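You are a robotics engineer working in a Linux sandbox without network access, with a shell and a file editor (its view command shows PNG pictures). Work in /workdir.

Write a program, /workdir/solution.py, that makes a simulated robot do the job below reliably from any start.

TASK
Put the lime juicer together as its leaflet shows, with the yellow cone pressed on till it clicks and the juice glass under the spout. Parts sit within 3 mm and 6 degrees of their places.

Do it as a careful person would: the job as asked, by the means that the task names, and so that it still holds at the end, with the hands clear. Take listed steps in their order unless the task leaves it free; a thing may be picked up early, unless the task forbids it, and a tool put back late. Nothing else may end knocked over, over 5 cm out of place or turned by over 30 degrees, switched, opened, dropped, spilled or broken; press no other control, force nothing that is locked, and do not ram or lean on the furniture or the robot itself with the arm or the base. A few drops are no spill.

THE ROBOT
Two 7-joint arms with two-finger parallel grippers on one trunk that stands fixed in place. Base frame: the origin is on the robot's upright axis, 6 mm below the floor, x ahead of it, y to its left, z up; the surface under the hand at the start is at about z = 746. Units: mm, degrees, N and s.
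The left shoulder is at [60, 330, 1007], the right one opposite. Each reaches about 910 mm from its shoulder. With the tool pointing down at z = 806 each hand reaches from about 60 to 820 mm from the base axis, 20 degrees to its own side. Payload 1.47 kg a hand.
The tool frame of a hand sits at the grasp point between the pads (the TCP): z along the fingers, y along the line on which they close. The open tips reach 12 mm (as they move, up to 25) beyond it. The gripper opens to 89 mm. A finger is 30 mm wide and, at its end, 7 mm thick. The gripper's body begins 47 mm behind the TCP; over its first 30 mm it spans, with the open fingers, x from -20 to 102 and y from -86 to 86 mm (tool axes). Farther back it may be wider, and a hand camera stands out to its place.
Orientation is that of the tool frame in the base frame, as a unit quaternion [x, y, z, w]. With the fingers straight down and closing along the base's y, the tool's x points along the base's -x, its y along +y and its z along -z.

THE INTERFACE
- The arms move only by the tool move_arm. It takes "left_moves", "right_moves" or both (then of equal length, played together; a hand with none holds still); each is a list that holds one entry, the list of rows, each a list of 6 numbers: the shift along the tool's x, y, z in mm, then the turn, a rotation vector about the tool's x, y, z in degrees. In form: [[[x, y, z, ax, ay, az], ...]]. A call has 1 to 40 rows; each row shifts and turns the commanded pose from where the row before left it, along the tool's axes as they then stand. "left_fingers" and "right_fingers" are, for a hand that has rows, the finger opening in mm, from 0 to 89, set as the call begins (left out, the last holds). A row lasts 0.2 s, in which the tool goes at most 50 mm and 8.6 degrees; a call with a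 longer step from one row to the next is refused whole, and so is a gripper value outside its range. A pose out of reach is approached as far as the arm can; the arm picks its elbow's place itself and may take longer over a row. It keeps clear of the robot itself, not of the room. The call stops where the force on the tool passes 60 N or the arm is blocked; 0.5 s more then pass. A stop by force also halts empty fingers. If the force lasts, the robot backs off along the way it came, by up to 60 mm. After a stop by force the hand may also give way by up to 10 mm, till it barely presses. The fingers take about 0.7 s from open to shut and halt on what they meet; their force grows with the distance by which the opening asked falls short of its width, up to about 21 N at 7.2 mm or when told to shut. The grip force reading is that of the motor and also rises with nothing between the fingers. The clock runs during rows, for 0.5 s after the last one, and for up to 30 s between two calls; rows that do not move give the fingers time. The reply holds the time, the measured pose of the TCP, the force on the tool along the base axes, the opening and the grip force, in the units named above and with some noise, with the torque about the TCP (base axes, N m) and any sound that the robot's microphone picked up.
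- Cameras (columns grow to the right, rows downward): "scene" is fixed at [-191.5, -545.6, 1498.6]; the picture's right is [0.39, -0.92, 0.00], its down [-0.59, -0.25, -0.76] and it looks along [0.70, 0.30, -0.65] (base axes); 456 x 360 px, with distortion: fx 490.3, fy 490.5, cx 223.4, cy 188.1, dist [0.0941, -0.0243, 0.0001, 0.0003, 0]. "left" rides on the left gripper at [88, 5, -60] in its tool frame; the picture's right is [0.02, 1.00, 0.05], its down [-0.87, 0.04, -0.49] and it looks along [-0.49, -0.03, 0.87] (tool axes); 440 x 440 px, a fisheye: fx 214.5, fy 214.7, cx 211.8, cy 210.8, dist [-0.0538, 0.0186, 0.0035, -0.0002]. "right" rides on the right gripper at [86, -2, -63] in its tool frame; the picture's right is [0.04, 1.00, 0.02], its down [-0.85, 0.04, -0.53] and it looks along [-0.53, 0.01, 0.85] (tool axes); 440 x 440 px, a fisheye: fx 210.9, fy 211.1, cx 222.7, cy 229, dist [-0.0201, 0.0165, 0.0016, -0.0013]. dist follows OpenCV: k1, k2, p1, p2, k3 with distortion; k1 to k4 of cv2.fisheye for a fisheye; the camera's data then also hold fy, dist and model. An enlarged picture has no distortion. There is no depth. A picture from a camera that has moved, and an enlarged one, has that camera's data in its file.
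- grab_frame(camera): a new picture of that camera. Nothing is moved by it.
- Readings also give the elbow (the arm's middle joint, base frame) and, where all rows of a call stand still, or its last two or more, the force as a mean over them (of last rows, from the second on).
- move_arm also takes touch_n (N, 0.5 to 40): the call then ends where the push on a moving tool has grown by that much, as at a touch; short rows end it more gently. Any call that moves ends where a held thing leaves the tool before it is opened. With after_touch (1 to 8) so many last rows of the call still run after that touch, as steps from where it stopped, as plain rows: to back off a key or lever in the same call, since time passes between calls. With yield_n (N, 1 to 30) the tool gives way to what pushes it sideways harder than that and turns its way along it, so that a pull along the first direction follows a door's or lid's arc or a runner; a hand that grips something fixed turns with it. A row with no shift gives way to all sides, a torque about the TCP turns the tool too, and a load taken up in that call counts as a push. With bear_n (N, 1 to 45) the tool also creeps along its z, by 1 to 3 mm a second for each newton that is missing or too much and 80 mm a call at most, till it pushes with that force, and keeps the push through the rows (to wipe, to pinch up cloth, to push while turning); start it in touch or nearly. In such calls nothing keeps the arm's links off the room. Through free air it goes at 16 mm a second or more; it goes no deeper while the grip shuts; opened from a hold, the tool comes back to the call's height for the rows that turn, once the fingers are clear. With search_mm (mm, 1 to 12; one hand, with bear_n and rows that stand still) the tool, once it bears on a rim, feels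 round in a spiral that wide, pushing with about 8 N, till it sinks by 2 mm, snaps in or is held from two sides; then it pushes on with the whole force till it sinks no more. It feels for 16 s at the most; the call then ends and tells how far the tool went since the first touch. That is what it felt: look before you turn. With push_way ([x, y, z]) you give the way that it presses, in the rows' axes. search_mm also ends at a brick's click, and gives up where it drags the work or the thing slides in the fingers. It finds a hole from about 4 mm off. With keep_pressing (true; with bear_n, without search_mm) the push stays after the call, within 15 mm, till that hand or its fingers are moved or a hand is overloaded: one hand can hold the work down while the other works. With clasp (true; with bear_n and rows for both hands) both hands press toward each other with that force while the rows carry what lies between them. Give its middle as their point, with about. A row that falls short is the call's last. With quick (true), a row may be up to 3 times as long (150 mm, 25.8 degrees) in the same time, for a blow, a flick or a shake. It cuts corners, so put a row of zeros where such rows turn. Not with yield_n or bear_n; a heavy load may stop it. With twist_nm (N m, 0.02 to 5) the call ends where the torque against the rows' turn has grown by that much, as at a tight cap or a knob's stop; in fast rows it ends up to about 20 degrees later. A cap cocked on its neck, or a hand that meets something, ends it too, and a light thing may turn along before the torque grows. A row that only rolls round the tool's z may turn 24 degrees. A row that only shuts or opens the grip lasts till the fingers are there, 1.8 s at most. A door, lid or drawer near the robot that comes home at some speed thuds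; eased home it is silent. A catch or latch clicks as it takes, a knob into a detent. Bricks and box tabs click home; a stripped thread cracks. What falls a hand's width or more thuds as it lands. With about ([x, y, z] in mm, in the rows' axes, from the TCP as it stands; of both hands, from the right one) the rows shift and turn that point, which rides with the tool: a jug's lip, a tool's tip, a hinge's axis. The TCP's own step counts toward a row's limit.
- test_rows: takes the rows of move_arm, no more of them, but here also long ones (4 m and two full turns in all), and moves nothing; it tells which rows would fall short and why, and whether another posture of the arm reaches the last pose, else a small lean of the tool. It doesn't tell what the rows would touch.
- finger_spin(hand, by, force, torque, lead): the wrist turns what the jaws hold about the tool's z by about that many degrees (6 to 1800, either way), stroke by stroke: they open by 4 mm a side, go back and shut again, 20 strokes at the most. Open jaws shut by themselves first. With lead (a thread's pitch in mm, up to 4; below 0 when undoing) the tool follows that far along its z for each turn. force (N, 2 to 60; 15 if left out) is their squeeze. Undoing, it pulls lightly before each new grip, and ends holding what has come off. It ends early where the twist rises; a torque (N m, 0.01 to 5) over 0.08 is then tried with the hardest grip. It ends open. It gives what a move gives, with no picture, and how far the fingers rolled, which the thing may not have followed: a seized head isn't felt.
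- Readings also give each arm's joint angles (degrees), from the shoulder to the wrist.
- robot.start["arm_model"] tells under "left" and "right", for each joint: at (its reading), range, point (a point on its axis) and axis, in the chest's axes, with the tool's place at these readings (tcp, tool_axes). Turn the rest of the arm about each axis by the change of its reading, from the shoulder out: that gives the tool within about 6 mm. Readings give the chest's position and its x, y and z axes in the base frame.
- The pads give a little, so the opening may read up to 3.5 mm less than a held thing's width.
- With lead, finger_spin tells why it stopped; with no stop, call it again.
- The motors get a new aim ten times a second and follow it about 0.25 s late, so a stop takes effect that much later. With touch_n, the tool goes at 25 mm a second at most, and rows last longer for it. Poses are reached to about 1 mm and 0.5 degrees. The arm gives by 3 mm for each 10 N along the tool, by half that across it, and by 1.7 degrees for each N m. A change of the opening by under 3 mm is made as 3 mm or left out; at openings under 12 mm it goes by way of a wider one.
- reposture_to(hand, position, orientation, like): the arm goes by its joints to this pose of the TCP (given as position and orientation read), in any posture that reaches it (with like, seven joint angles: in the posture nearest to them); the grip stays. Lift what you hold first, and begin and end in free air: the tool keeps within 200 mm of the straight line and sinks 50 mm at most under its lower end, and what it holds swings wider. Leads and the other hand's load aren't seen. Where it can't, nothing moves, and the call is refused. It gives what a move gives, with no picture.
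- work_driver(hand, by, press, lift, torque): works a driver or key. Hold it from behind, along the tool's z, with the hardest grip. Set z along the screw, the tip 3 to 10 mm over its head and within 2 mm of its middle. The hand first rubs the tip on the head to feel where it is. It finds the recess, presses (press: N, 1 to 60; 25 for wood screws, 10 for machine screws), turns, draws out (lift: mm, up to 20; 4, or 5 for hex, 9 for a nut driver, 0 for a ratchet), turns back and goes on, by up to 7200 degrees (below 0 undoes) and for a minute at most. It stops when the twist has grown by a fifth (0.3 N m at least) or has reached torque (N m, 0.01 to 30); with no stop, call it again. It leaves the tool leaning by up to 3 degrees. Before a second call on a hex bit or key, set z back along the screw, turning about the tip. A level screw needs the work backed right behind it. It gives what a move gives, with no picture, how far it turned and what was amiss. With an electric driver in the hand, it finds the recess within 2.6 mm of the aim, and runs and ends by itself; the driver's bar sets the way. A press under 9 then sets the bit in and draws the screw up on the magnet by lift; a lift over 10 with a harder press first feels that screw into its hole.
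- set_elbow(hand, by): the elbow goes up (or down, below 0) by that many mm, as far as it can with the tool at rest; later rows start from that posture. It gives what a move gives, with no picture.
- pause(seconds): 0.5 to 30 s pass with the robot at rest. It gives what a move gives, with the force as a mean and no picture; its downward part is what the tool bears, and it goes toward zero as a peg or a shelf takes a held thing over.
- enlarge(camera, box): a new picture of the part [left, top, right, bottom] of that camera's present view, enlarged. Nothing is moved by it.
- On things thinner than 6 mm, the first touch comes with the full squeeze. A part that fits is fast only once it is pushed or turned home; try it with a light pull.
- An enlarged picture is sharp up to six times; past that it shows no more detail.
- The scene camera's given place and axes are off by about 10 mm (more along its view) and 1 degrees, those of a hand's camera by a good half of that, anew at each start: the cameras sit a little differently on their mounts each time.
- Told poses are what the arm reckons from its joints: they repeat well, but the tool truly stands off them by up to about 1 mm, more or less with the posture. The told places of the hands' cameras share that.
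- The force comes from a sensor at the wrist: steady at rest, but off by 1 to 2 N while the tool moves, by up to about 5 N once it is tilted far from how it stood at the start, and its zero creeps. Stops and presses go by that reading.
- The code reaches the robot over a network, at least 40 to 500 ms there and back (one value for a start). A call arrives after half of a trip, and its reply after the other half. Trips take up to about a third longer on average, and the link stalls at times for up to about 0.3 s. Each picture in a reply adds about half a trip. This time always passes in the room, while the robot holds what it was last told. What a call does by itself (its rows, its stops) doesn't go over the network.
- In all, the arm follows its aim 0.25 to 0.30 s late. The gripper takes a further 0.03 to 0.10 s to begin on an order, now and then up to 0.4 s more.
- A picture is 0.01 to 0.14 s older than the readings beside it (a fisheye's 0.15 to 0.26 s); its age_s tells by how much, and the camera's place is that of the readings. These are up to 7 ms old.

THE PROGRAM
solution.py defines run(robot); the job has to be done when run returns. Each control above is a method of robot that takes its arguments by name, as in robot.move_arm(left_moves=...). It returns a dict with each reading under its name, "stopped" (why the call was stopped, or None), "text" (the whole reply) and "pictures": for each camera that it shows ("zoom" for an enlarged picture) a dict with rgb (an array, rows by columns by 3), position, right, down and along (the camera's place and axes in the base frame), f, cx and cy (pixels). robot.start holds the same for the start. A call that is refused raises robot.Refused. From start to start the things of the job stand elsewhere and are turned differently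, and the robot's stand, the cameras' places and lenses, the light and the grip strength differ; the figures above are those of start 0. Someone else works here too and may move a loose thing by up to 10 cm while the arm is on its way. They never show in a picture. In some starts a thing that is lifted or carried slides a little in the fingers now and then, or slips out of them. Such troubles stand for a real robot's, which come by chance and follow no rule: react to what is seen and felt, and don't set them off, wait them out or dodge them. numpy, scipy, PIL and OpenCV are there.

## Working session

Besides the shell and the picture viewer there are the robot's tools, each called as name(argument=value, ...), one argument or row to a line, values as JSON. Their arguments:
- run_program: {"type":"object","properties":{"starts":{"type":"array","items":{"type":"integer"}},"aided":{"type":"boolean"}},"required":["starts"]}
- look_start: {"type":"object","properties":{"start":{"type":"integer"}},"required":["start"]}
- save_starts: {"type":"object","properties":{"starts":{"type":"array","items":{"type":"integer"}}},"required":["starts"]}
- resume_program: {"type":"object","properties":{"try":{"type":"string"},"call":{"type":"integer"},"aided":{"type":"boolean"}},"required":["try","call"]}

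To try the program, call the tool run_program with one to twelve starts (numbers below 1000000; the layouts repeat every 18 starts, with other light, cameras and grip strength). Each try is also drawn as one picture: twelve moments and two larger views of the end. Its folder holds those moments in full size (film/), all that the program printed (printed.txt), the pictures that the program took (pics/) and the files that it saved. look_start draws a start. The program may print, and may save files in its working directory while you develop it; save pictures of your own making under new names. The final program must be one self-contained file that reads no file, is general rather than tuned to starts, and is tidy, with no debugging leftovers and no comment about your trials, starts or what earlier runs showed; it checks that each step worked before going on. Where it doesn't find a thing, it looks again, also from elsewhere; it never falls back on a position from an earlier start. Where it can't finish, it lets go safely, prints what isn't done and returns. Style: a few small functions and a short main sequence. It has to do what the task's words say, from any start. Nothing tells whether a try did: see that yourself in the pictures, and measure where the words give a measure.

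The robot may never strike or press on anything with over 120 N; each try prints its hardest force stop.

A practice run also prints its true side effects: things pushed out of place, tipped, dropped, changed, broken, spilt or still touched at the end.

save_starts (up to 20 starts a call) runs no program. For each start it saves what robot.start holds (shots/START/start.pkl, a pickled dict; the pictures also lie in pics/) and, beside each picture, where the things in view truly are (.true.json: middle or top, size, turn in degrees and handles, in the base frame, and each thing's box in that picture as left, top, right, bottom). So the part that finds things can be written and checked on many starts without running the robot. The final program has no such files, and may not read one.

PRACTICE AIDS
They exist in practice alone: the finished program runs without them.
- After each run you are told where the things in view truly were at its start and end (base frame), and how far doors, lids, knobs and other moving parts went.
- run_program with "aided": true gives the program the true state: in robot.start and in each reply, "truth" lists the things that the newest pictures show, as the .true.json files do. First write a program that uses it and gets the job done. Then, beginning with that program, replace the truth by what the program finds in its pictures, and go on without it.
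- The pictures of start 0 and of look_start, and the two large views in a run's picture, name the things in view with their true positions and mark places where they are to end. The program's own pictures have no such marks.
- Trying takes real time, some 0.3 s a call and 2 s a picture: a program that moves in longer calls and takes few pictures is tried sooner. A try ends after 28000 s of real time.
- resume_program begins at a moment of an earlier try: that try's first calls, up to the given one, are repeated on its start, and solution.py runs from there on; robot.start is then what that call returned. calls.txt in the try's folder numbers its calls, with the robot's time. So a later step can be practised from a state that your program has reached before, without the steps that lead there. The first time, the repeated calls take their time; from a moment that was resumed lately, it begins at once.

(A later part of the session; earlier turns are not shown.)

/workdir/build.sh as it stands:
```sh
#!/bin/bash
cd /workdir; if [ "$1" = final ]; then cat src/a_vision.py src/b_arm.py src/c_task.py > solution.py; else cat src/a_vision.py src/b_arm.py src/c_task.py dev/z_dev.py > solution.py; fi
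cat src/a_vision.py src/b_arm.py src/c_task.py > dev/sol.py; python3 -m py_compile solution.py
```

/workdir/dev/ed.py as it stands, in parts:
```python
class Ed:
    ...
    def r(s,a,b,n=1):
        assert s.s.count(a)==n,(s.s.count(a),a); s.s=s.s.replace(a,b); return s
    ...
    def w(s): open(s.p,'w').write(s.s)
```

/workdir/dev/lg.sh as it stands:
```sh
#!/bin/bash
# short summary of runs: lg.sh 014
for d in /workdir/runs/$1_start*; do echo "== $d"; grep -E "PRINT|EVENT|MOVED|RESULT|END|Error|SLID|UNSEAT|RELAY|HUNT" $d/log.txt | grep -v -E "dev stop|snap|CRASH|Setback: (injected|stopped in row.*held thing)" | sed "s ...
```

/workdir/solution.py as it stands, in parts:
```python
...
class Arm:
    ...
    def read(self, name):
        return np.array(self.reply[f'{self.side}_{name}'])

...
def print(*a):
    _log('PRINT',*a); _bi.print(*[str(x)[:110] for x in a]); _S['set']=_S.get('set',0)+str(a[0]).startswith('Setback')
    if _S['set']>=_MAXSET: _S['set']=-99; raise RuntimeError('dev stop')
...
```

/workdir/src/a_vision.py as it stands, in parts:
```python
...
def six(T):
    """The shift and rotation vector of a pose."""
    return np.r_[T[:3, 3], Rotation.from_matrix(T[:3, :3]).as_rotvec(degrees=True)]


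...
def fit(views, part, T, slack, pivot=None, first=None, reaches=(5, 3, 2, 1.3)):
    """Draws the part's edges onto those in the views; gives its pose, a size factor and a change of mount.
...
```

```bash
cd /workdir && export OMP_NUM_THREADS=1 && python3 - <<'E'
import sys; sys.path[:0]=['/workdir','/workdir/dev']
from ed import Ed
Ed('src/c_task.py').r("""    return fit([view], part, T, (1, .4, 4, .7, 2.5, 0, .02), pivot=pads, first=[rough], reaches=(3, 3, 2, 1.3))[:2]
""","""    slack = np.multiply((1, .4, 4, .7, 2.5), 1 + (norm(six(inv(pads) @ rough @ inv(T) @ pads)) / 6) ** 3)
    return fit([view], part, T, (*slack, 0, .02), pivot=pads, first=[rough], reaches=(3, 3, 2, 1.3))[:2]
""").w()
E
grep -n "^_[A-Z]* *=" dev/z_dev.py; ./build.sh; sed -n 1,175p src/a_vision.py
```

```text
5:_LEAF=False; _LOG=open('log.txt','w'); _TR={}; _VIEWS=[]; _S={'n':0,'t':0,'elb':9999}
6:_TN={'yellow cone':'small cone','orange cone':'large cone'}
9:_MAXSET=5; _DROP=0; _SHIFT=0; _ONLY=''
97:_TS=[1.0,.983,.972,.987,1.012,.956,1.01,1.008,1.002,.989,.946,.95]
98:_RESEAT=0; _GRIDOFF=0
"""Puts the lime juicer together in the order of its leaflet.

Every part is known by its outline. The hand cameras find it by matching that outline to their
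pictures: on the board, again in the fingers, and once more in its seat. Units: mm, degrees, N.
"""
from collections import Counter, namedtuple
from dataclasses import dataclass, replace
from functools import cached_property
from itertools import product

import cv2
import numpy as np
from numpy.linalg import inv, norm
from scipy.spatial.transform import Rotation


class Trouble(Exception):
    """A step did not work."""


# ---------------------------------------------------------------- poses (4 x 4 matrices)

def pose(x=0, y=0, z=0, rx=0, ry=0, rz=0):
    T = np.eye(4)
    T[:3, :3] = cv2.Rodrigues(np.radians([rx, ry, rz]))[0]
    T[:3, 3] = x, y, z
    return T


def six(T):
    """The shift and rotation vector of a pose."""
    return np.r_[T[:3, 3], Rotation.from_matrix(T[:3, :3]).as_rotvec(degrees=True)]


def apply(T, points):
    return points @ T[..., :3, :3].swapaxes(-1, -2) + T[..., None, :3, 3]


def resized(T, size):
    return T @ np.diag([size, size, size, 1])


def wrap(angle, period=360):
    return (angle + period / 2) % period - period / 2


def heading(T):
    return np.degrees(np.arctan2(T[1, 0], T[0, 0]))


def tilt(T):
    return np.degrees(np.arccos(np.clip(T[2, 2], -1, 1)))


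def span(reach, step):
    return np.arange(-(reach // step), reach // step + 1) * step


def shifted(T, xs, ys):
    """Copies of a pose on a level grid round it."""
    copies = np.tile(T, (len(xs) * len(ys), 1, 1))
    copies[:, :2, 3] += list(product(xs, ys))
    return copies


# ---------------------------------------------------------------- the parts

def ring(r, z, x=0, n=0):
    """Edge points of a level circle: rows of place and direction."""
    a = np.linspace(0, 2 * np.pi, n or int(16 + r), endpoint=False)
    return np.c_[x + r * np.cos(a), r * np.sin(a), 0 * a + z, -np.sin(a), np.cos(a), 0 * a]


def line(a, b, n):
    way = np.subtract(b, a)
    return np.c_[a + (np.arange(n)[:, None] + .5) / n * way, np.tile(way / norm(way), (n, 1))]


def rectangle(x, y, z, n):
    corners = [(x, y, z), (-x, y, z), (-x, -y, z), (x, -y, z)]
    return [line(corners[k - 1], corners[k], n) for k in range(4)]


def sight_lines(points, eye, length, start=1.5):
    way = (eye - points) / norm(eye - points, axis=1)[:, None]
    return points[:, None] + np.arange(start, length, 2)[:, None] * way[:, None]


@dataclass(eq=False)
class Part:
    """A part in its own axes: z up from the middle of its foot, x toward the drip tray."""
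    name: str
    section: list             # outline (radius, z) of its round body
    rings: list               # circular edges (radius, z) that show in pictures
    patches: list             # circles (radius, z) that lie within its colour
    hue: float = None         # None: white, metal or clear
    marks: tuple = ()         # edges that show how it is turned
    period: float = 0         # turn after which it fits again; 0: it fits any way round
    clear: float = -1         # it is transparent up to this height
    least: float = .55        # the least score that it has in a free, close view
    sunk: float = 0           # how deep it stands in the board
    annex: tuple = (0, 0, 0)  # what stands out of its round body: up to x, half width, height
    width: float = 0          # grip: the opening,
    tips: float = 0           # the height of the finger tips,
    aside: float = 0          # the distance from its axis,
    brim: float = 0           # and the height below which a brim is in the fingers' way
    seat: tuple = (0, 0)      # its place (x, z) in the juicer
    entry: float = 0          # how far over its seat it meets the parts below
    drop: float = 0           # how far over its seat the finger tips come to rest
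    play: float = 2.3         # how far off its place it may show when it is let go
    size = 1.0                # common scale of the whole set, measured at the start

    @property
    def radius(self):
        return max(r for r, _ in self.section) * self.size

    @property
    def height(self):
        return max(z for _, z in self.section) * self.size

    @cached_property
    def raster(self):
        outline = np.int32(np.multiply(self.section, 5) + (0, 5))
        return cv2.erode(cv2.fillPoly(np.zeros((640, 400), np.uint8), [outline], 1), np.ones((3, 5), np.uint8))

    def holds(self, points):
        """Which of these points (own axes) lie in its opaque body."""
        p = points * (5 / self.size)
        row = np.clip(p[..., 2] + 5, 0, 639).astype(int)
        column = np.minimum(np.hypot(p[..., 0], p[..., 1]), 399).astype(int)
        return (self.raster[row, column] > 0) & (p[..., 2] > 5 * self.clear)

    def skin(self, step):
        """Points all over its surface, a step apart."""
        circles = np.vstack([np.linspace(a, b, int(norm(np.subtract(a, b)) / step) + 1, endpoint=False)
                             for a, b in zip(self.section, np.roll(self.section, -1, 0))])
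        reach, half, height = self.annex
        annex = product(np.arange(reach, 50, -step), span(half, step), [height])
        return np.vstack([*[ring(r, z, n=int(6.3 * r / step) + 4)[:, :3] for r, z in circles], *annex]) * self.size

    def marks_from(self, eye):
        return list(self.marks)

    def contour(self, eye):
        """The edge points at which its walls turn away from the eye: along their flanks and round their shoulders."""
        x, y, z = eye / self.size
        rows, toward, below = [], np.arctan2(y, x), np.pi
        for (r0, z0), (r1, z1) in zip(self.section, self.section[1:]):
            if z1 - z0 < 7.5:
                below = np.pi
                continue
            shown = np.arccos(np.clip((r0 + (z - z0) * (r1 - r0) / (z1 - z0)) / (np.hypot(x, y) + 1e-6), -1, 1))
            for a in (toward + shown, toward - shown) if np.sin(shown) > .3 else ():
                c, s = np.cos(a), np.sin(a)
                rows.append(line((r0 * c, r0 * s, z0), (r1 * c, r1 * s, z1), int(2 + (z1 - z0) / 4)))
            shoulder = ring(r0, z0)
            round_by = abs(wrap(np.arctan2(shoulder[:, 1], shoulder[:, 0]) - toward, 2 * np.pi))
            rows.append(shoulder[(below < round_by) & (round_by <= shown)])
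            below = shown
        return rows

    def edges(self, eye, body=True, marks=True):
        """The edge points that show from a place."""
        rows = [np.zeros((0, 6))] + marks * self.marks_from(eye)
        if body:
            rows += [ring(*circle) for circle in self.rings] + self.contour(eye)
        rows = np.vstack(rows) * self.size
        return rows[~self.holds(sight_lines(rows[:, :3], eye, 130)).any(1)]

    def paint(self, eye):
        """Points that show its colour, and points beside it that don't."""
        on = np.vstack([ring(*circle, n=16)[:, :3] for circle in self.patches])
        off = np.vstack([ring(r + 10, z, n=16)[:, :3] for r, z in [*self.patches, (self.radius - 3, 0)]])
        return on * self.size, off[~self.holds(sight_lines(off, eye, 100, -100)).any(1)]
```

run_program(
  starts=[8,349,273],
  aided=true,
)

```text
start 8: the program ran to its end; ended at 607 s after 285 calls; force stops 0; side effects: none; picture: runs/036_start8/film.png
truly, at the start (base frame, mm): juicer base middle [620.0, -36.0, 798.0], turned -65.0 degrees; drip cup middle [534.0, -173.0, 747.0], turned -102.0 degrees; drip grid middle [778.0, -250.0, 746.0], turned 14.0 degrees; juice glass middle [649.0, -250.0, 773.0], turned -131.0 degrees; drive spindle middle [508.0, 70.0, 762.0], turned -178.0 degrees; juice bowl middle [666.0, 124.0, 759.0], turned -110.0 degrees; pulp sieve middle [718.0, -167.0, 754.0], turned -102.0 degrees; large cone middle [533.0, -253.0, 764.0], turned 157.0 degrees; dust cover middle [499.0, 172.0, 774.0], turned 151.0 degrees; small cone middle [651.0, 249.0, 758.0], turned 159.0 degrees; draining board middle [614.0, -17.0, 735.0], turned -79.0 degrees; pudding sample middle [546.0, -463.0, 751.0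], turned -81.0 degrees; water beaker middle [650.0, -388.0, 762.0], turned -123.0 degrees; napkin middle [596.0, 471.0, 749.0], its own corners [[591.0, 539.0, 731.0], [509.0, 434.0, 734.0], [596.0, 343.0, 731.0], [673.0, 560.0, 732.0]], 29% lying open
truly, at the end (base frame, mm): juicer base middle [620.0, -36.0, 798.0], turned -65.0 degrees; drip cup middle [568.0, -61.0, 753.0], turned 46.0 degrees; drip grid middle [568.0, -61.0, 756.0], turned 114.0 degrees; juice glass middle [570.0, -60.0, 796.0], turned -86.0 degrees; juice bowl middle [639.0, -26.0, 869.0], turned -67.0 degrees; pulp sieve middle [654.0, -21.0, 888.0], turned -100.0 degrees; large cone middle [654.0, -20.0, 909.0], turned 170.0 degrees; dust cover middle [653.0, -22.0, 930.0], turned 133.0 degrees; small cone middle [654.0, -20.0, 901.0], turned 155.0 degrees; lid middle [49.0, -611.0, 999.0], turned -64.0 degrees; sugar jar middle [49.0, -611.0, 947.0], turned -64.0 degrees; pudding sample middle [546.0, -463.0, 751.0], turned -81.0 degrees; napkin middle [596.0, 471.0, 749.0], its own corners [[591.0, 539.0, 731.0], [509.0, 434.0, 734.0], [596.0, 343.0, 731.0], [673.0, 560.0, 732.0]], 29% lying open
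Setback: stopped in row 14 (left hand): the held thing left the tool; the commanded pose is now the measured o
The juicer is together.

start 349: the program ran to its end; ended at 441 s after 240 calls; force stops 0; side effects: none; picture: runs/036_start349/film.png
truly, at the start (base frame, mm): juicer base middle [517.0, 57.0, 807.0], turned -79.0 degrees; drip cup middle [409.0, -51.0, 755.0], turned 164.0 degrees; drip grid middle [647.0, -165.0, 754.0], turned -158.0 degrees; juice glass middle [551.0, -188.0, 782.0], turned -178.0 degrees; drive spindle middle [395.0, 167.0, 770.0], turned 102.0 degrees; juice bowl middle [536.0, 251.0, 767.0], turned 66.0 degrees; pulp sieve middle [600.0, -62.0, 762.0], turned -147.0 degrees; large cone middle [412.0, -148.0, 772.0], turned 149.0 degrees; dust cover middle [374.0, 271.0, 783.0], turned 159.0 degrees; small cone middle [559.0, 379.0, 766.0], turned 47.0 degrees; draining board middle [505.0, 78.0, 742.0], turned -78.0 degrees; napkin middle [474.0, 549.0, 756.0], its own corners [[467.0, 618.0, 737.0], [389.0, 509.0, 740.0], [481.0, 422.0, 737.0], [547.0, 642.0, 739.0]], 29% lying open; pudding sample middle [441.0, -382.0, 756.0], turned -33.0 degrees
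truly, at the end (base frame, mm): juicer base middle [517.0, 57.0, 807.0], turned -79.0 degrees; drip cup middle [460.0, 47.0, 760.0], turned 162.0 degrees; drip grid middle [459.0, 48.0, 763.0], turned -77.0 degrees; juice glass middle [460.0, 48.0, 805.0], turned -140.0 degrees; juice bowl middle [540.0, 61.0, 881.0], turned -79.0 degrees; pulp sieve middle [556.0, 64.0, 901.0], turned -138.0 degrees; large cone middle [557.0, 65.0, 922.0], turned 158.0 degrees; dust cover middle [557.0, 64.0, 944.0], turned 137.0 degrees; small cone middle [556.0, 65.0, 914.0], turned 16.0 degrees; pudding sample middle [441.0, -382.0, 756.0], turned -33.0 degrees; napkin middle [474.0, 549.0, 756.0], its own corners [[467.0, 618.0, 737.0], [389.0, 509.0, 740.0], [481.0, 422.0, 737.0], [547.0, 642.0, 739.0]], 29% lying open; water beaker middle [528.0, -352.0, 766.0], turned -83.0 degrees; lid middle [-23.0, -556.0, 1006.0], turned -61.0 degrees; sugar jar middle [-23.0, -556.0, 953.0], turned -61.0 degrees
The juicer is together.

start 273: the program ran to its end; ended at 423 s after 203 calls; force stops 0; side effects: none; picture: runs/036_start273/film.png
truly, at the start (base frame, mm): juicer base middle [548.0, -352.0, 811.0], turned -138.0 degrees; drip cup middle [388.0, -354.0, 759.0], turned 24.0 degrees; drip grid middle [435.0, -611.0, 758.0], turned 37.0 degrees; juice glass middle [380.0, -519.0, 785.0], turned -123.0 degrees; drive spindle middle [550.0, -221.0, 774.0], turned -128.0 degrees; juice bowl middle [702.0, -313.0, 771.0], turned -82.0 degrees; pulp sieve middle [522.0, -504.0, 766.0], turned -81.0 degrees; large cone middle [339.0, -444.0, 776.0], turned -39.0 degrees; dust cover middle [627.0, -121.0, 786.0], turned -97.0 degrees; small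 cone middle [801.0, -209.0, 770.0], turned -164.0 degrees; draining board middle [545.0, -359.0, 747.0], turned -131.0 degrees; pudding sample middle [235.0, -573.0, 761.0], turned -119.0 degrees; cream pot middle [385.0, -692.0, 759.0], turned -77.0 degrees; water beaker middle [248.0, -666.0, 771.0], turned -150.0 degrees; tasting tray leaflet middle [717.0, -668.0, 867.0], turned -122.0 degrees; tasting spoon middle [451.0, -758.0, 747.0], turned -109.0 degrees
truly, at the end (base frame, mm): juicer base middle [548.0, -352.0, 811.0], turned -138.0 degrees; drip cup middle [511.0, -310.0, 765.0], turned 77.0 degrees; drip grid middle [510.0, -310.0, 768.0], turned 45.0 degrees; juice glass middle [511.0, -310.0, 809.0], turned -89.0 degrees; juice bowl middle [565.0, -369.0, 883.0], turned -137.0 degrees; pulp sieve middle [575.0, -381.0, 902.0], turned -67.0 degrees; large cone middle [575.0, -381.0, 923.0], turned -26.0 degrees; dust cover middle [575.0, -381.0, 944.0], turned -123.0 degrees; small cone middle [574.0, -381.0, 914.0], turned -179.0 degrees; pudding sample middle [235.0, -573.0, 761.0], turned -119.0 degrees; cream pot middle [385.0, -692.0, 759.0], turned -77.0 degrees; water beaker middle [248.0, -666.0, 771.0], turned -150.0 degrees; draining board middle [545.0, -359.0, 747.0], turned -131.0 degrees; tasting spoon middle [451.0, -758.0, 747.0], turned -109.0 degrees
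The juicer is together.
```

```bash
cd /workdir && dev/lg.sh 036 260; grep -h "lowered" runs/036_start*/log.txt | cut -c1-200 | head -40
```

```text
== /workdir/runs/036_start273
[94 211s] SLID juice glass v27 slid/firm/used [0.47, 0.39, 0.47] change [ 0.1 -0.   1.5  0.3 -0.3  0. ] [ 510.4 -311.5  797. ] h-7.7 t0.5 ERR [-0.6 -0.2 -1.1] yaw 0.0 truetilt 0
[200 422s] PRINT The juicer is together.
[203 422s] RESULT OK cup 1.0 grid 0.3/3 spindle 1.1/-3 glass 1.0 bowl 1.8/1 sieve 1.6 cone 1.0 cone 1.4 cover 1.5
[203 422s] END cpu 53 views 54 low elbow 1112.0
== /workdir/runs/036_start349
[237 441s] PRINT The juicer is together.
[240 441s] RESULT OK cup 1.1 grid 2.3/2 spindle 0.8/-3 glass 2.1 bowl 0.7/0 sieve 0.7 cone 1.1 cone 1.5 cover 1.6
[240 441s] END cpu 59 views 60 low elbow 1189.0
== /workdir/runs/036_start8
[81 195s] UNSEATED drip grid [ 1.  -1.7  0.1] t3.1
[86 204s] UNSEATED drip grid [ 3.   0.4 -0. ] t0.9
[95 217s] EVENT TURNED [567.1 -62.  749.6] h24.8 t0.4 ERR [-0.9 -1.1  0.3] yaw 0.8 truetilt 0
[176 377s] EVENT ['heard: thud', 'stopped in row 14 (left hand): the held thing left the tool
[205 452s] HUNT yellow cone v52 0.88 [653.7 237.1 740. ] h11.6 t0.0 ERR [-0.3 -1.9  0.7] yaw 0.0 truetilt 0
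[216 476s] SLID yellow cone v58 slid/firm/used [0.76, 0.69, 0.76] change [-0.  -0.1  1.7 -0.6  2.1  0. ] [653.8 -22.2 918.5] h-14.6 t2.1 ERR [ 0.3 -1.7 -1.8] yaw 0.0 truetilt 0
[282 606s] PRINT The juicer is together.
[285 606s] RESULT OK cup 1.9 grid 1.9/-1 spindle 1.3/1 glass 0.8 bowl 1.4/-2 sieve 1.1 cone 0.8 cone 0.4 cover 2.4
[285 606s] END cpu 78 views 73 low elbow 1113.0
[38 114s]  lowered drip cup tries 1 [ 0.6 -0.6 -0. ]
[58 149s]  lowered drip grid tries 1 [-0.8  1.1  7. ]
[79 186s]  lowered drive spindle tries 2 [-0.1  0.1 -0. ]
[96 215s]  lowered juice glass tries 1 [0.  0.  0.2]
[113 251s]  lowered juice bowl tries 1 [ 0.6 -0.1  0.4]
[131 284s]  lowered pulp sieve tries 1 [-0.3 -0.6  1.2]
[148 317s]  lowered yellow cone tries 1 [0.3 0.1 0. ]
[165 352s]  lowered orange cone tries 1 [ 0.9 -0.4  0.1]
[186 395s]  lowered dust cover tries 1 [0.6 0.4 0.1]
[56 132s]  lowered drip cup tries 1 [0.7 0.2 0.6]
[75 164s]  lowered drip grid tries 1 [ 0.9 -0.4  7.7]
[105 207s]  lowered drive spindle tries 4 [-0.   0.2 -0.8]
[123 237s]  lowered juice glass tries 1 [-0.3  0.6 -0.2]
[141 274s]  lowered juice bowl tries 1 [ 1.1 -0.1 -1. ]
[160 306s]  lowered pulp sieve tries 1 [ 0.1  0.  -1.1]
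[178 336s]  lowered yellow cone tries 1 [ 0.4 -0.   0. ]
[200 376s]  lowered orange cone tries 1 [ 0.2  0.3 -1.6]
[223 417s]  lowered dust cover tries 1 [ 2.   0.1 -0.7]
[57 155s]  lowered drip cup tries 1 [ 0.3 -0.2 -0.1]
[78 192s]  lowered drip grid tries 1 [-1.3 -1.1  7.3]
[109 245s]  lowered drive spindle tries 1 [ 0.1  0.  -0.7]
[127 278s]  lowered juice glass tries 1 [ 1.1  0.5 -2.4]
[145 316s]  lowered juice bowl tries 1 [ 0.2  0.3 -0. ]
[163 350s]  lowered pulp sieve tries 1 [ 0.3 -0.1 -0.3]
[218 481s]  lowered yellow cone tries 1 [-0.3  0.5  0.9]
[242 528s]  lowered orange cone tries 1 [ 0.5  0.1 -0.2]
[265 575s]  lowered dust cover tries 1 [-0.2  0.2 -0.4]
```

View /workdir/runs/036_start8/film.png

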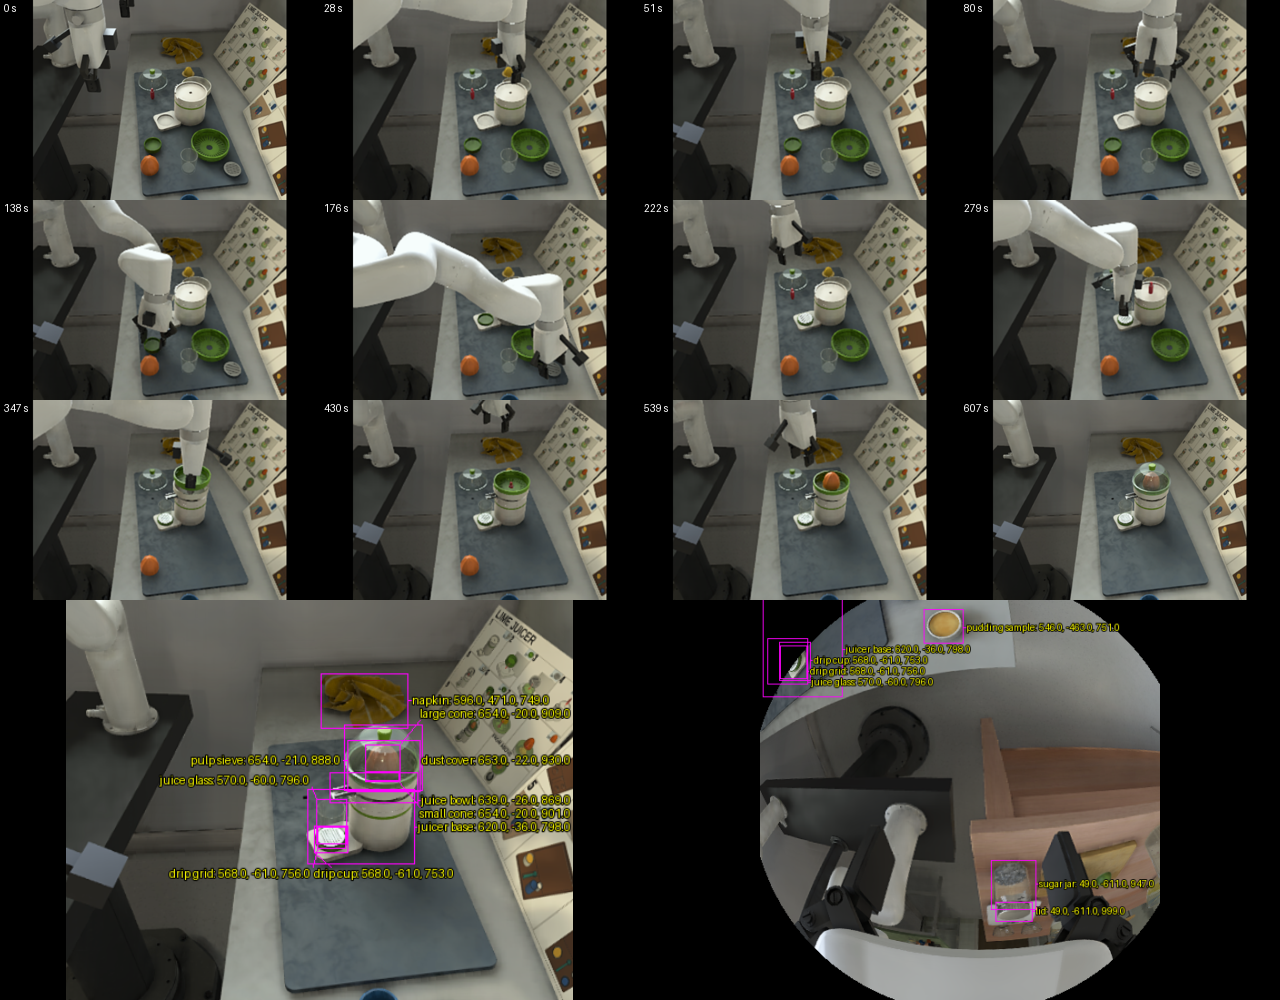

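```bash
cd /workdir && awk -F'[][ ]' '$2>=55 && $2<=100' runs/036_start8/log.txt | cut -c1-240; echo; grep -n "grid" runs/036_start349/log.txt runs/036_start273/log.txt | cut -c1-240; sed -n 175,290p src/a_vision.py
```

```text
[55 151s]  in_hand drip cup v18 slid/firm/used [0.79, 0.75, 0.75] change [-0.  0.  0. -0. -0. -0.] [569.7 -59.9 776.2] h155.2 t0.2 ERR [-1.3 -1.8 -0.2] yaw 0.0 truetilt 0
[56 153s]    mv l 4 [563.8, -62.6, 789.8] F [-0.3, 1.0, 0.0] o 56.7 j [25, 44, 21, 86, -36, 53, -81] e [270, 208, 1181]
[57 155s]    mv l 8 [564.3, -63.3, 777.9] F [0.0, 0.7, 0.0] o 56.7 j [25, 46, 21, 86, -37, 52, -80] e [273, 206, 1174]
[57 155s]  lowered drip cup tries 1 [ 0.3 -0.2 -0.1]
[58 156s]    mv l 3 [564.3, -63.2, 778.8] F [-0.2, 0.8, -0.1] o 70.7 j [25, 45, 21, 85, -37, 52, -81] e [271, 207, 1176]
[59 158s]    mv l 5 [564.1, -63.4, 816.0] F [-0.2, 1.0, -0.4] o 70.7 j [25, 42, 22, 85, -35, 56, -82] e [263, 212, 1189]
[60 158s]  spot drip cup v19 score 0.88 [567.6 -62.5 745.7] h155.2 t0.4 ERR [-1.5 -2.5  0.3] yaw 0.0 truetilt 0
[60 158s]  seated drip cup [ 0.6  0.6 -0. ] t0.4
[60 158s] PLAN drip grid right cost 6.4 | psi -42 lean 14 str 602 | psi 27 lean 14 str 443 crowd [0.  0.5]
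[61 161s]    mv l 6 [563.6, -64.4, 942.6] F [-0.1, 0.9, -0.2] o 70.7 j [25, 35, 25, 76, -30, 71, -89] e [237, 222, 1219]
[62 163s]    mv l rep [369.6, 479.4, 1097.0] F [0.3, 0.1, -0.1] o 70.7 j [-14, -26, -8, 120, -3, 85, -21] e [-22, 316, 1292]
[63 167s]    mv r rep [762.2, -252.2, 942.3] F [-0.2, 0.1, 0.6] o 88.8 j [10, 42, -2, 63, -8, 64, 47] e [292, -288, 1187]
[64 169s]    mv r 6 [775.2, -248.9, 815.3] F [0.0, -0.1, 0.4] o 65.9 j [10, 52, -3, 66, -9, 50, 49] e [321, -282, 1143]
[65 169s]  spot drip grid v20 score 0.89 [ 778.2 -250.5  740. ] h-76.7 t0.0 ERR [ 0.2 -0.5  0.7] yaw -0.7 truetilt 0
[65 169s] PLAN drip grid right cost 7.3 | psi -53 lean 14 str 610 | psi 27 lean 14 str 443 crowd [0.  0.5]
[66 172s]    mv r 4 [775.3, -247.1, 815.0] F [0.0, 0.0, 0.4] o 65.9 j [13, 55, -6, 62, -7, 55, 60] e [324, -273, 1130]
[67 172s]  spot drip grid v21 score 0.89 [ 778.  -250.3  740. ] h-76.7 t0.0 ERR [ 0.  -0.3  0.7] yaw -0.7 truetilt 0
[68 173s]    mv r 2 [774.8, -247.1, 790.2] F [0.2, -0.1, 0.7] o 65.9 j [13, 57, -6, 62, -8, 52, 61] e [328, -273, 1123]
[69 176s]    mv r 8 [774.8, -247.1, 770.0] F [0.1, -0.4, 0.7] o 65.9 j [13, 58, -6, 62, -8, 51, 61] e [332, -272, 1113]
[70 178s]    mv r 3 [774.8, -247.1, 770.4] F [0.0, -0.4, 0.9] o 48.9 j [13, 58, -6, 62, -8, 51, 61] e [332, -271, 1113]
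[71 179s]    mv r 3 [774.9, -247.1, 770.4] F [0.1, -0.5, 0.6] o 48.9 j [13, 58, -6, 62, -8, 51, 61] e [332, -271, 1113]
[72 184s]    mv r 22 [543.3, -98.0, 860.8] F [0.1, -0.4, 0.1] o 48.9 j [-2, 14, 27, 123, 0, 32, -32] e [181, -312, 1278]
[73 184s]  spot drip cup v22 score 0.95 [570.2 -59.8 745.7] h155.2 t0.4 ERR [1.2 0.2 0.3] yaw 0.0 truetilt 0
[74 186s]    mv r 5 [564.4, -66.3, 815.2] F [0.0, -0.2, 0.3] o 48.9 j [1, 25, 25, 116, -7, 27, -24] e [230, -303, 1250]
[75 186s]  in_hand drip grid v23 slid/firm/used [0.68, 0.68, 0.68] change [-0.  -0.  -0.  -0.   0.   0.1] [566.9 -62.7 784.7] h24.8 t0.2 ERR [0.9 0.3 0.5] yaw -0.2 truetilt 0
[76 188s]    mv r 4 [567.0, -63.9, 795.7] F [-0.2, -0.4, 0.5] o 48.9 j [2, 28, 24, 116, -9, 25, -24] e [241, -300, 1241]
[77 190s]    mv r 10 [567.4, -63.5, 786.7] F [-0.1, -0.4, 1.0] o 48.9 j [3, 30, 23, 116, -9, 24, -23] e [247, -297, 1236]
[78 192s]    mv r 4 [565.9, -64.9, 787.4] F [-0.1, -0.1, 0.2] o 48.9 j [3, 29, 23, 116, -9, 24, -23] e [245, -299, 1238]
[78 192s]  lowered drip grid tries 1 [-1.3 -1.1  7.3]
[79 193s]    mv r 3 [566.1, -65.2, 789.6] F [0.0, -0.3, 0.4] o 63.7 j [3, 29, 23, 116, -9, 24, -23] e [243, -299, 1239]
[80 195s]    mv r 5 [565.6, -66.2, 827.3] F [0.0, 0.1, 0.3] o 63.7 j [1, 24, 26, 116, -7, 29, -25] e [225, -303, 1253]
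[81 195s]  spot drip grid v24 score 0.69 [568.1 -59.  749.7] h23.1 t3.1 ERR [0.1 0.6 0.4] yaw 2.1 truetilt 0
[81 195s] UNSEATED drip grid [ 1.  -1.7  0.1] t3.1
[81 195s] PLAN drip grid left cost 5.8 | psi -99 lean 10 str 567 | psi -97 lean 7 str 563 crowd [4.5 0.5]
[82 198s]    mv r 5 [565.1, -67.5, 942.3] F [0.1, -0.1, 0.4] o 63.7 j [-2, 13, 29, 110, 0, 45, -28] e [174, -308, 1281]
[83 200s]    mv r rep [369.6, -520.7, 1096.9] F [-0.2, 0.0, 0.0] o 63.7 j [-25, -22, -5, 117, -1, 84, -29] e [2, -308, 1297]
[84 202s]    mv l rep [566.4, -62.5, 941.9] F [-0.3, 0.9, -0.1] o 70.7 j [40, 37, 0, 69, -10, 75, -93] e [225, 187, 1210]
[85 204s]    mv l 6 [567.3, -61.6, 825.4] F [-0.3, 0.8, 0.0] o 65.9 j [39, 42, 1, 79, -12, 59, -90] e [242, 177, 1187]
[86 204s]  spot drip grid v25 score 0.73 [567.2 -61.8 749.6] h22.2 t0.9 ERR [-0.7 -1.9  0.3] yaw 1.2 truetilt 0
[86 204s] UNSEATED drip grid [ 3.   0.4 -0. ] t0.9
[86 204s]  seated drip grid [ 3.   0.4 -0. ] t0.9
[86 204s]  cheapest 2.1
[87 206s]    mv l 4 [566.5, -60.6, 822.1] F [-0.5, 0.8, -0.3] o 74.0 j [40, 39, 1, 87, -18, 50, -94] e [230, 182, 1202]
[88 207s]    mv l 2 [566.4, -61.5, 796.8] F [0.0, 0.8, -0.1] o 74.0 j [40, 41, 0, 88, -19, 48, -93] e [236, 177, 1192]
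[89 210s]    mv l 8 [566.7, -61.0, 777.4] F [0.0, 0.7, 0.1] o 74.0 j [40, 43, 0, 88, -19, 46, -93] e [241, 174, 1184]
[90 211s]    mv l 3 [566.8, -61.1, 777.8] F [0.0, 0.9, 0.4] o 55.9 j [40, 43, 0, 88, -19, 46, -93] e [241, 174, 1184]
[91 212s]    mv l 3 [566.8, -61.1, 777.8] F [0.1, 0.9, 0.4] o 55.9 j [40, 43, 0, 88, -19, 46, -93] e [241, 174, 1184]
[92 214s]    mv l 3 [566.2, -61.7, 779.7] F [1.8, 2.6, 0.0] o 55.9 j [41, 43, 0, 87, -19, 47, -90] e [239, 172, 1183]
[93 215s]    mv l 3 [564.4, -63.2, 780.9] F [0.0, 0.7, -0.1] o 70.5 j [41, 43, 0, 86, -18, 48, -91] e [239, 172, 1183]
[94 217s]    mv l 5 [564.0, -63.5, 818.4] F [-0.1, 0.9, -0.3] o 70.5 j [40, 40, 1, 86, -18, 52, -92] e [232, 179, 1198]
[95 217s]  spot drip grid v26 score 0.74 [567.1 -62.  749.6] h24.8 t0.4 ERR [-0.9 -1.1  0.3] yaw 0.8 truetilt 0
[95 217s] EVENT TURNED [567.1 -62.  749.6] h24.8 t0.4 ERR [-0.9 -1.1  0.3] yaw 0.8 truetilt 0
[95 217s]  seated drip grid [ 0.8 -0.1 -0. ] t0.4
[95 217s] PLAN drive spindle left cost 0.6 | psi -8 lean 7 str 414 | psi 6 lean 7 str 593 crowd [0. 0.]
[96 220s]    mv l 6 [563.5, -62.7, 943.1] F [-0.1, 0.7, -0.3] o 70.5 j [41, 32, 1, 78, -15, 67, -96] e [209, 196, 1226]
[97 222s]    mv l rep [508.3, 69.5, 942.0] F [0.1, -0.3, -0.4] o 70.5 j [33, 5, -4, 116, 2, 51, -10] e [129, 288, 1293]
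[98 224s]    mv l 5 [508.3, 69.2, 854.4] F [0.1, 0.4, -0.5] o 31.6 j [33, 13, -3, 122, 3, 37, -11] e [160, 268, 1280]
[99 224s]  spot drive spindle v27 score 0.80 [507.9  68.1 733.2] h11.4 t0.0 ERR [-0.1 -1.9  0.5] yaw 9.4 truetilt 0
[100 226s]    mv l 2 [505.3, 71.6, 829.7] F [0.1, -0.1, -0.5] o 31.6 j [32, 15, -3, 124, 3, 33, -11] e [168, 263, 1276]

runs/036_start349/log.txt:50:[43 85s]  search drip grid  v12.. 0.63 cpu 2 [ 647.2 -166.2  745.4] h-69.4 t0.0 ERR [ 0.2 -1.2 -1.6] yaw -1.4 truetilt 0
runs/036_start349/log.txt:72:[59 135s] PLAN drip grid right cost 2.5 | psi 65 lean 7 str 548 | psi 117 lean 7 str 460 crowd [0.  1.5]
runs/036_start349/log.txt:77:[64 146s]  spot drip grid v20 score 0.98 [ 644.6 -165.8  745.4] h-67.9 t0.0 ERR [-2.4 -0.8 -1.5] yaw 0.1 truetilt 0
runs/036_start349/log.txt:85:[72 159s]  in_hand drip grid v22 slid/firm/used [0.88, 0.89, 0.89] change [ 0.  -0.  -0.  -0.2 -0.  -1.9] [459.7  46.3 790.4] h12.0 t0.2 ERR [-0.3 -0.7 -1.5] yaw -0.0 truetilt 0
runs/036_start349/log.txt:89:[75 164s]  lowered drip grid tries 1 [ 0.9 -0.4  7.7]
runs/036_start349/log.txt:92:[78 167s]  spot drip grid v23 score 0.89 [458.7  46.8 755.5] h13.1 t0.1 ERR [-0.3 -1.2 -1.5] yaw 0.1 truetilt 0
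runs/036_start349/log.txt:93:[78 167s]  seated drip grid [-0.5  0.  -0. ] t0.1
runs/036_start349/log.txt:139:[119 231s]  spot drip grid v32 score 0.89 [458.6  47.1 755.5] h13.0 t0.1 ERR [-0.4 -0.9 -1.5] yaw -0.0 truetilt 0
runs/036_start349/log.txt:283:[240 441s] RESULT OK cup 1.1 grid 2.3/2 spindle 0.8/-3 glass 2.1 bowl 0.7/0 sieve 0.7 cone 1.1 cone 1.5 cover 1.6
runs/036_start273/log.txt:31:[25 61s]  search drip grid  v7.. 0.65 cpu 2 [ 435.6 -613.2  751.8] h-65.4 t0.0 ERR [ 0.6 -2.2  0.6] yaw -12.4 truetilt 0
runs/036_start273/log.txt:53:[41 118s] PLAN drip grid right cost 1.3 | psi 121 lean 7 str 379 | psi 99 lean 7 str 372 crowd [0.  0.5]
runs/036_start273/log.txt:57:[45 125s]  spot drip grid v15 score 0.93 [ 435.6 -611.5  751.7] h-52.7 t0.0 ERR [ 0.6 -0.5  0.5] yaw 0.3 truetilt 0
runs/036_start273/log.txt:58:[45 125s] PLAN drip grid right cost 2.1 | psi 134 lean 7 str 372 | psi 99 lean 7 str 372 crowd [0.5 0.5]
runs/036_start273/log.txt:60:[47 128s]  spot drip grid v16 score 0.93 [ 435.7 -611.6  751.7] h-52.7 t0.0 ERR [ 0.7 -0.6  0.5] yaw 0.3 truetilt 0
runs/036_start273/log.txt:68:[55 143s]  in_hand drip grid v18 slid/firm/used [0.85, 0.85, 0.85] change [-0.  -0.   0.  -0.  -0.  -0.1] [ 510.2 -309.7  796. ] h-47.8 t0.1 ERR [ 0.2 -0.8 -0.2] yaw 0.2 truetilt 0
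runs/036_start273/log.txt:72:[58 149s]  lowered drip grid tries 1 [-0.8  1.1  7. ]
runs/036_start273/log.txt:75:[61 152s]  spot drip grid v19 score 0.88 [ 510.4 -310.2  761.5] h-45.8 t1.2 ERR [ 0.5 -0.   0.3] yaw -0.8 truetilt 0
runs/036_start273/log.txt:76:[61 152s]  seated drip grid [ 0.4 -0.2 -0. ] t1.2
runs/036_start273/log.txt:112:[92 208s]  spot drip grid v26 score 0.84 [ 510.6 -310.3  761.5] h-45.3 t1.2 ERR [ 0.7 -0.2  0.3] yaw -0.3 truetilt 0
runs/036_start273/log.txt:246:[203 422s] RESULT OK cup 1.0 grid 0.3/3 spindle 1.1/-3 glass 1.0 bowl 1.8/1 sieve 1.6 cone 1.0 cone 1.4 cover 1.5


class Board(Part):
    def paint(self, eye):
        """The pale table round the dark board, and the board's own border."""
        return [np.vstack([side for d in inset for side in rectangle(158 - d, 311 - d, 0, 6)])[:, :3] * self.size
                for inset in ((-10, -25), (8, 20))]


class Spindle(Part):
    def marks_from(self, eye):
        """The borders of those faces of its square foot that are turned to the eye."""
        turns = [pose(rz=a)[:3, :3] for a in (0, 90, 180, 270)]
        return [mark @ np.kron(np.eye(2), R.T) for R in turns if eye @ R[:, 0] > 12 for mark in self.marks]


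TRAY = 96.45                  # from the juicer's axis to the middle of its drip tray
DECK = 113.25                 # the height of the base's top face

BOARD = Board('draining board', section=[(0, 0)], rings=[], patches=[], marks=rectangle(158, 311, 0, 25), period=180)
BASE = Part(
    'juicer base', period=360, annex=(135, 39.3, 12.9),
    section=[(0, 0), (57.25, 0), (57.25, 120.3), (52.3, 120.3), (52.3, DECK), (0, DECK)],
    rings=[(57.25, 120.3), (52.3, 120.3), (57.4, 89.3), (57.4, 83.4)], patches=[(54, 115)],
    marks=[ring(30.5, 12.9, TRAY), line((134.8, -25, 12.9), (134.8, 25, 12.9), 16),
           *[line((62, y, 12.9), (118, y, 12.9), 16) for y in (39.3, -39.3)], *rectangle(4.55, 4.55, DECK, 4)])
CUP = Part(
    'drip cup', hue=86, width=58, tips=8, seat=(TRAY, 5.9), entry=7, drop=.5,
    section=[(0, 0), (29.25, 0), (29.25, 15.6), (26.2, 15.6), (26.2, 4), (0, 4)],
    rings=[(29.33, 15.6), (26.3, 15.6)], patches=[(25, 12)])
GRID = Part(
    'drip grid', period=180, width=50.4, tips=6, seat=(TRAY, 9.9), entry=12, drop=6.5,
    section=[(0, 0), (25.2, 0), (25.2, 13.8), (0, 13.8)],
    rings=[(25.3, 13.8), (25.3, 0)], patches=[(22.5, 14)],
    marks=[line((4.94 * k + d, -half, 13.8), (4.94 * k + d, half, 13.8), 5) for d in (.8, -.8)
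           for k, half in zip(range(-3, 4), (14, 18, 20, 20, 20, 18, 14))])
GLASS = Part(
    'juice glass', clear=70, least=.27, width=50, tips=45, seat=(TRAY, 23.7), play=1.7,
    section=[(0, 0), (20.1, 0), (25.6, 68.9), (23, 68.9), (18.6, 8.6), (0, 8.6)],
    rings=[(25.6, 68.9), (23.15, 68.9), (20.1, 0), (18.8, 8.4)], patches=[(17, 10)])
SPINDLE = Spindle(
    'drive spindle', hue=0, period=90, sunk=6.8, width=15.8, tips=24, seat=(0, 99.9), entry=13.5, play=5,
    section=[(0, 0), (3.9, 0), (3.9, 7), (3.9, 13.3), (7, 13.3), (7.9, 14.3), (7.9, 45.3), (7, 46.4),
             (4.4, 46.4), (4.4, 58), (3, 60.3), (0, 60.3)],
    rings=[(7.85, 14), (6.95, 46.4), (3, 60.3)], patches=[(4, 25), (4, 42), (2, 55)],
    marks=[line((3.95, -3.5, 1), (3.95, 3.5, 1), 12), *[line((3.95, y, 2), (3.95, y, 8), 4) for y in (3.95, -3.95)]])
BOWL = Part(
    'juice bowl', period=360, annex=(92, 9.3, 9.5), width=26.6, tips=6, seat=(0, 113.3), entry=47,
    section=[(8.8, 0), (51, 0), (51, 7.4), (61, 16.5), (61, 39.5), (57.6, 39.5), (57.6, 19), (48, 9.8),
             (48, 3), (13.6, 3), (13.6, 19.8), (8.8, 19.8)],
    rings=[(61.1, 39.5), (57.8, 39.5), (61, 16.5), (48.2, 9.8), (13.4, 19.8), (8.85, 19.8)], patches=[(57, 33)],
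    marks=[line((92, -8, 2.3), (92, 8, 2.3), 8),
           *[line((64, y, 9.5), (89, y, 9.5), 12) for y in (9.3, 7.4, -7.4, -9.3)]])
SIEVE = Part(
    'pulp sieve', hue=86, width=4.9, tips=20, aside=58.35, seat=(0, 138.2), entry=22,
    section=[(10.3, 0), (56.5, 0), (56.5, 14.8), (61, 14.8), (61, 29.8), (57.7, 29.8), (57.7, 18),
             (53.5, 18), (53.5, 4), (10.3, 4)],
    rings=[(61.05, 29.8), (57.8, 29.8), (61, 14.6), (10.2, 3.7)], patches=[(56, 25)])
SMALL_CONE = Part(
    'yellow cone', hue=45, width=39.8, tips=6, brim=5.5, seat=(0, 146.1), entry=15, drop=4, play=5,
    section=[(0, 0), (28.6, 0), (28.6, 3.2), (20, 3.2), (20, 16), (16, 27), (10, 35), (4, 38.5), (0, 38.5)],
    rings=[(28.6, 3.2), (28.6, 0), (20, 3.2)], patches=[(24, 3), (10, 27)])
LARGE_CONE = Part(
    'orange cone', hue=22, width=56.5, tips=4, seat=(0, 149.3), entry=36,
    section=[(24, 0), (28.6, 0), (28.3, 14), (24, 30), (17, 41), (6, 49.4), (0, 49.4), (0, 35), (24, 12)],
    rings=[(28.6, 0), (24, 0)], patches=[(24, 6), (14, 35)])
COVER = Part(
    'dust cover', hue=86, clear=56, width=23, tips=58, seat=(0, 159.9), entry=39,
    section=[(0, 0), (65.6, 0), (65.6, 10.9), (61, 30.4), (40.8, 55.8), (9.7, 55.8), (11.8, 69), (10, 71.3), (0, 71.3)],
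    rings=[(65.4, 0), (65.6, 10.9), (57.6, 7.9), (40.8, 55.8), (9.7, 55.8), (11.8, 69), (10, 71.3)],
    patches=[(7, 68), (3, 57)])


# ---------------------------------------------------------------- seeing

class View:
    """One picture of a hand's camera. Its mount is the correction of the camera's told place."""

    def __init__(self, picture, mount, white, blur=1, blockers=()):
        self.picture, self.mount, self.blockers, self.tones = picture, mount, blockers, {}
        self.told = np.eye(4)
        self.told[:3] = np.transpose([picture[key] for key in ('right', 'down', 'along', 'position')])
        rgb = np.float32(picture['rgb'] / 255 / white)
        self.hsv = cv2.cvtColor(cv2.GaussianBlur(rgb, (0, 0), 1), cv2.COLOR_RGB2HSV)
        smooth = cv2.GaussianBlur(np.sqrt(rgb), (0, 0), .8)
        gx, gy = cv2.Sobel(smooth, -1, 1, 0) / 8, cv2.Sobel(smooth, -1, 0, 1) / 8
        self.slope = np.dstack([(gx * gx - gy * gy).sum(2), 2 * (gx * gy).sum(2)])
        power = cv2.GaussianBlur((gx * gx + gy * gy).sum(2), (0, 0), blur)
        self.grain = cv2.GaussianBlur(self.slope, (0, 0), blur) / (power + 3 * np.median(power) + 2e-5)[..., None]

    @property
    def camera(self):
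        return self.told @ self.mount

    @cached_property
    def shades(self):
        return np.log(cv2.GaussianBlur(np.float32(self.picture['rgb']), (0, 0), 1.5) + 5)

    def eye(self, T):
        return (inv(T) @ self.camera)[:3, 3]

    def pixels(self, T, points):
        return project(self.picture, apply(inv(self.camera) @ T, points))

    def outline(self, T, edges):
        """The pixels of edge points, and the directions across the edges there."""
        at = self.pixels(T, edges[:, :3])
        way = self.pixels(T, edges[:, :3] + edges[:, 3:] / 4) - at
        return at, way[..., ::-1] * (-1, 1) / (norm(way, axis=-1)[..., None] + 1e-9)

    def edges(self, part, T, **which):
        """The part's edge points that lie in the picture with nothing in front of them."""
        edges = part.edges(self.eye(T), **which)
        at = self.pixels(T, edges[:, :3])
        shown = ((at > 3) & (at < np.subtract(self.hsv.shape[1::-1], 4))).all(1)
        rays = sight_lines(edges[:, :3], self.eye(T), norm(self.eye(T))) if self.blockers else None
```

```bash
cd /workdir && ./build.sh final && awk 'length>120' solution.py | wc -l && grep -n -E "print\(|open\(|truth|pickle|import " solution.py; python3 -m pyflakes solution.py 2>&1 | head; python3 - <<'E'
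import ast,re
s=open('/workdir/solution.py').read()
t=ast.parse(s)
names=[n.name for n in ast.walk(t) if isinstance(n,(ast.FunctionDef,ast.ClassDef))]
print([n for n in names if len(re.findall(r'\b'+n+r'\b',s))<2])
print(sorted([(n.end_lineno-n.lineno+1,n.name) for n in ast.walk(t) if isinstance(n,ast.FunctionDef)])[-6:])
E
cp -r src src_v4; md5sum solution.py
```

```text
0
6:from collections import Counter, namedtuple
7:from dataclasses import dataclass, replace
8:from functools import cached_property
9:from itertools import product
11:import cv2
12:import numpy as np
13:from numpy.linalg import inv, norm
14:from scipy.spatial.transform import Rotation
1359:            print(f'Setback: {trouble}.')
1365:            print(f'The {arm.side} hand could not withdraw: {trouble}.')
1366:    print('Not done: ' + '; '.join(undone(bench)) + '.' if undone(bench) else 'The juicer is together.')
python3.13: No module named pyflakes
['run']
[(17, 'way'), (18, 'check_stack'), (21, 'calibrate'), (22, 'move_part'), (23, 'moves'), (34, 'fit')]
778382a7ab18cc732821747da19821e5  solution.py
```

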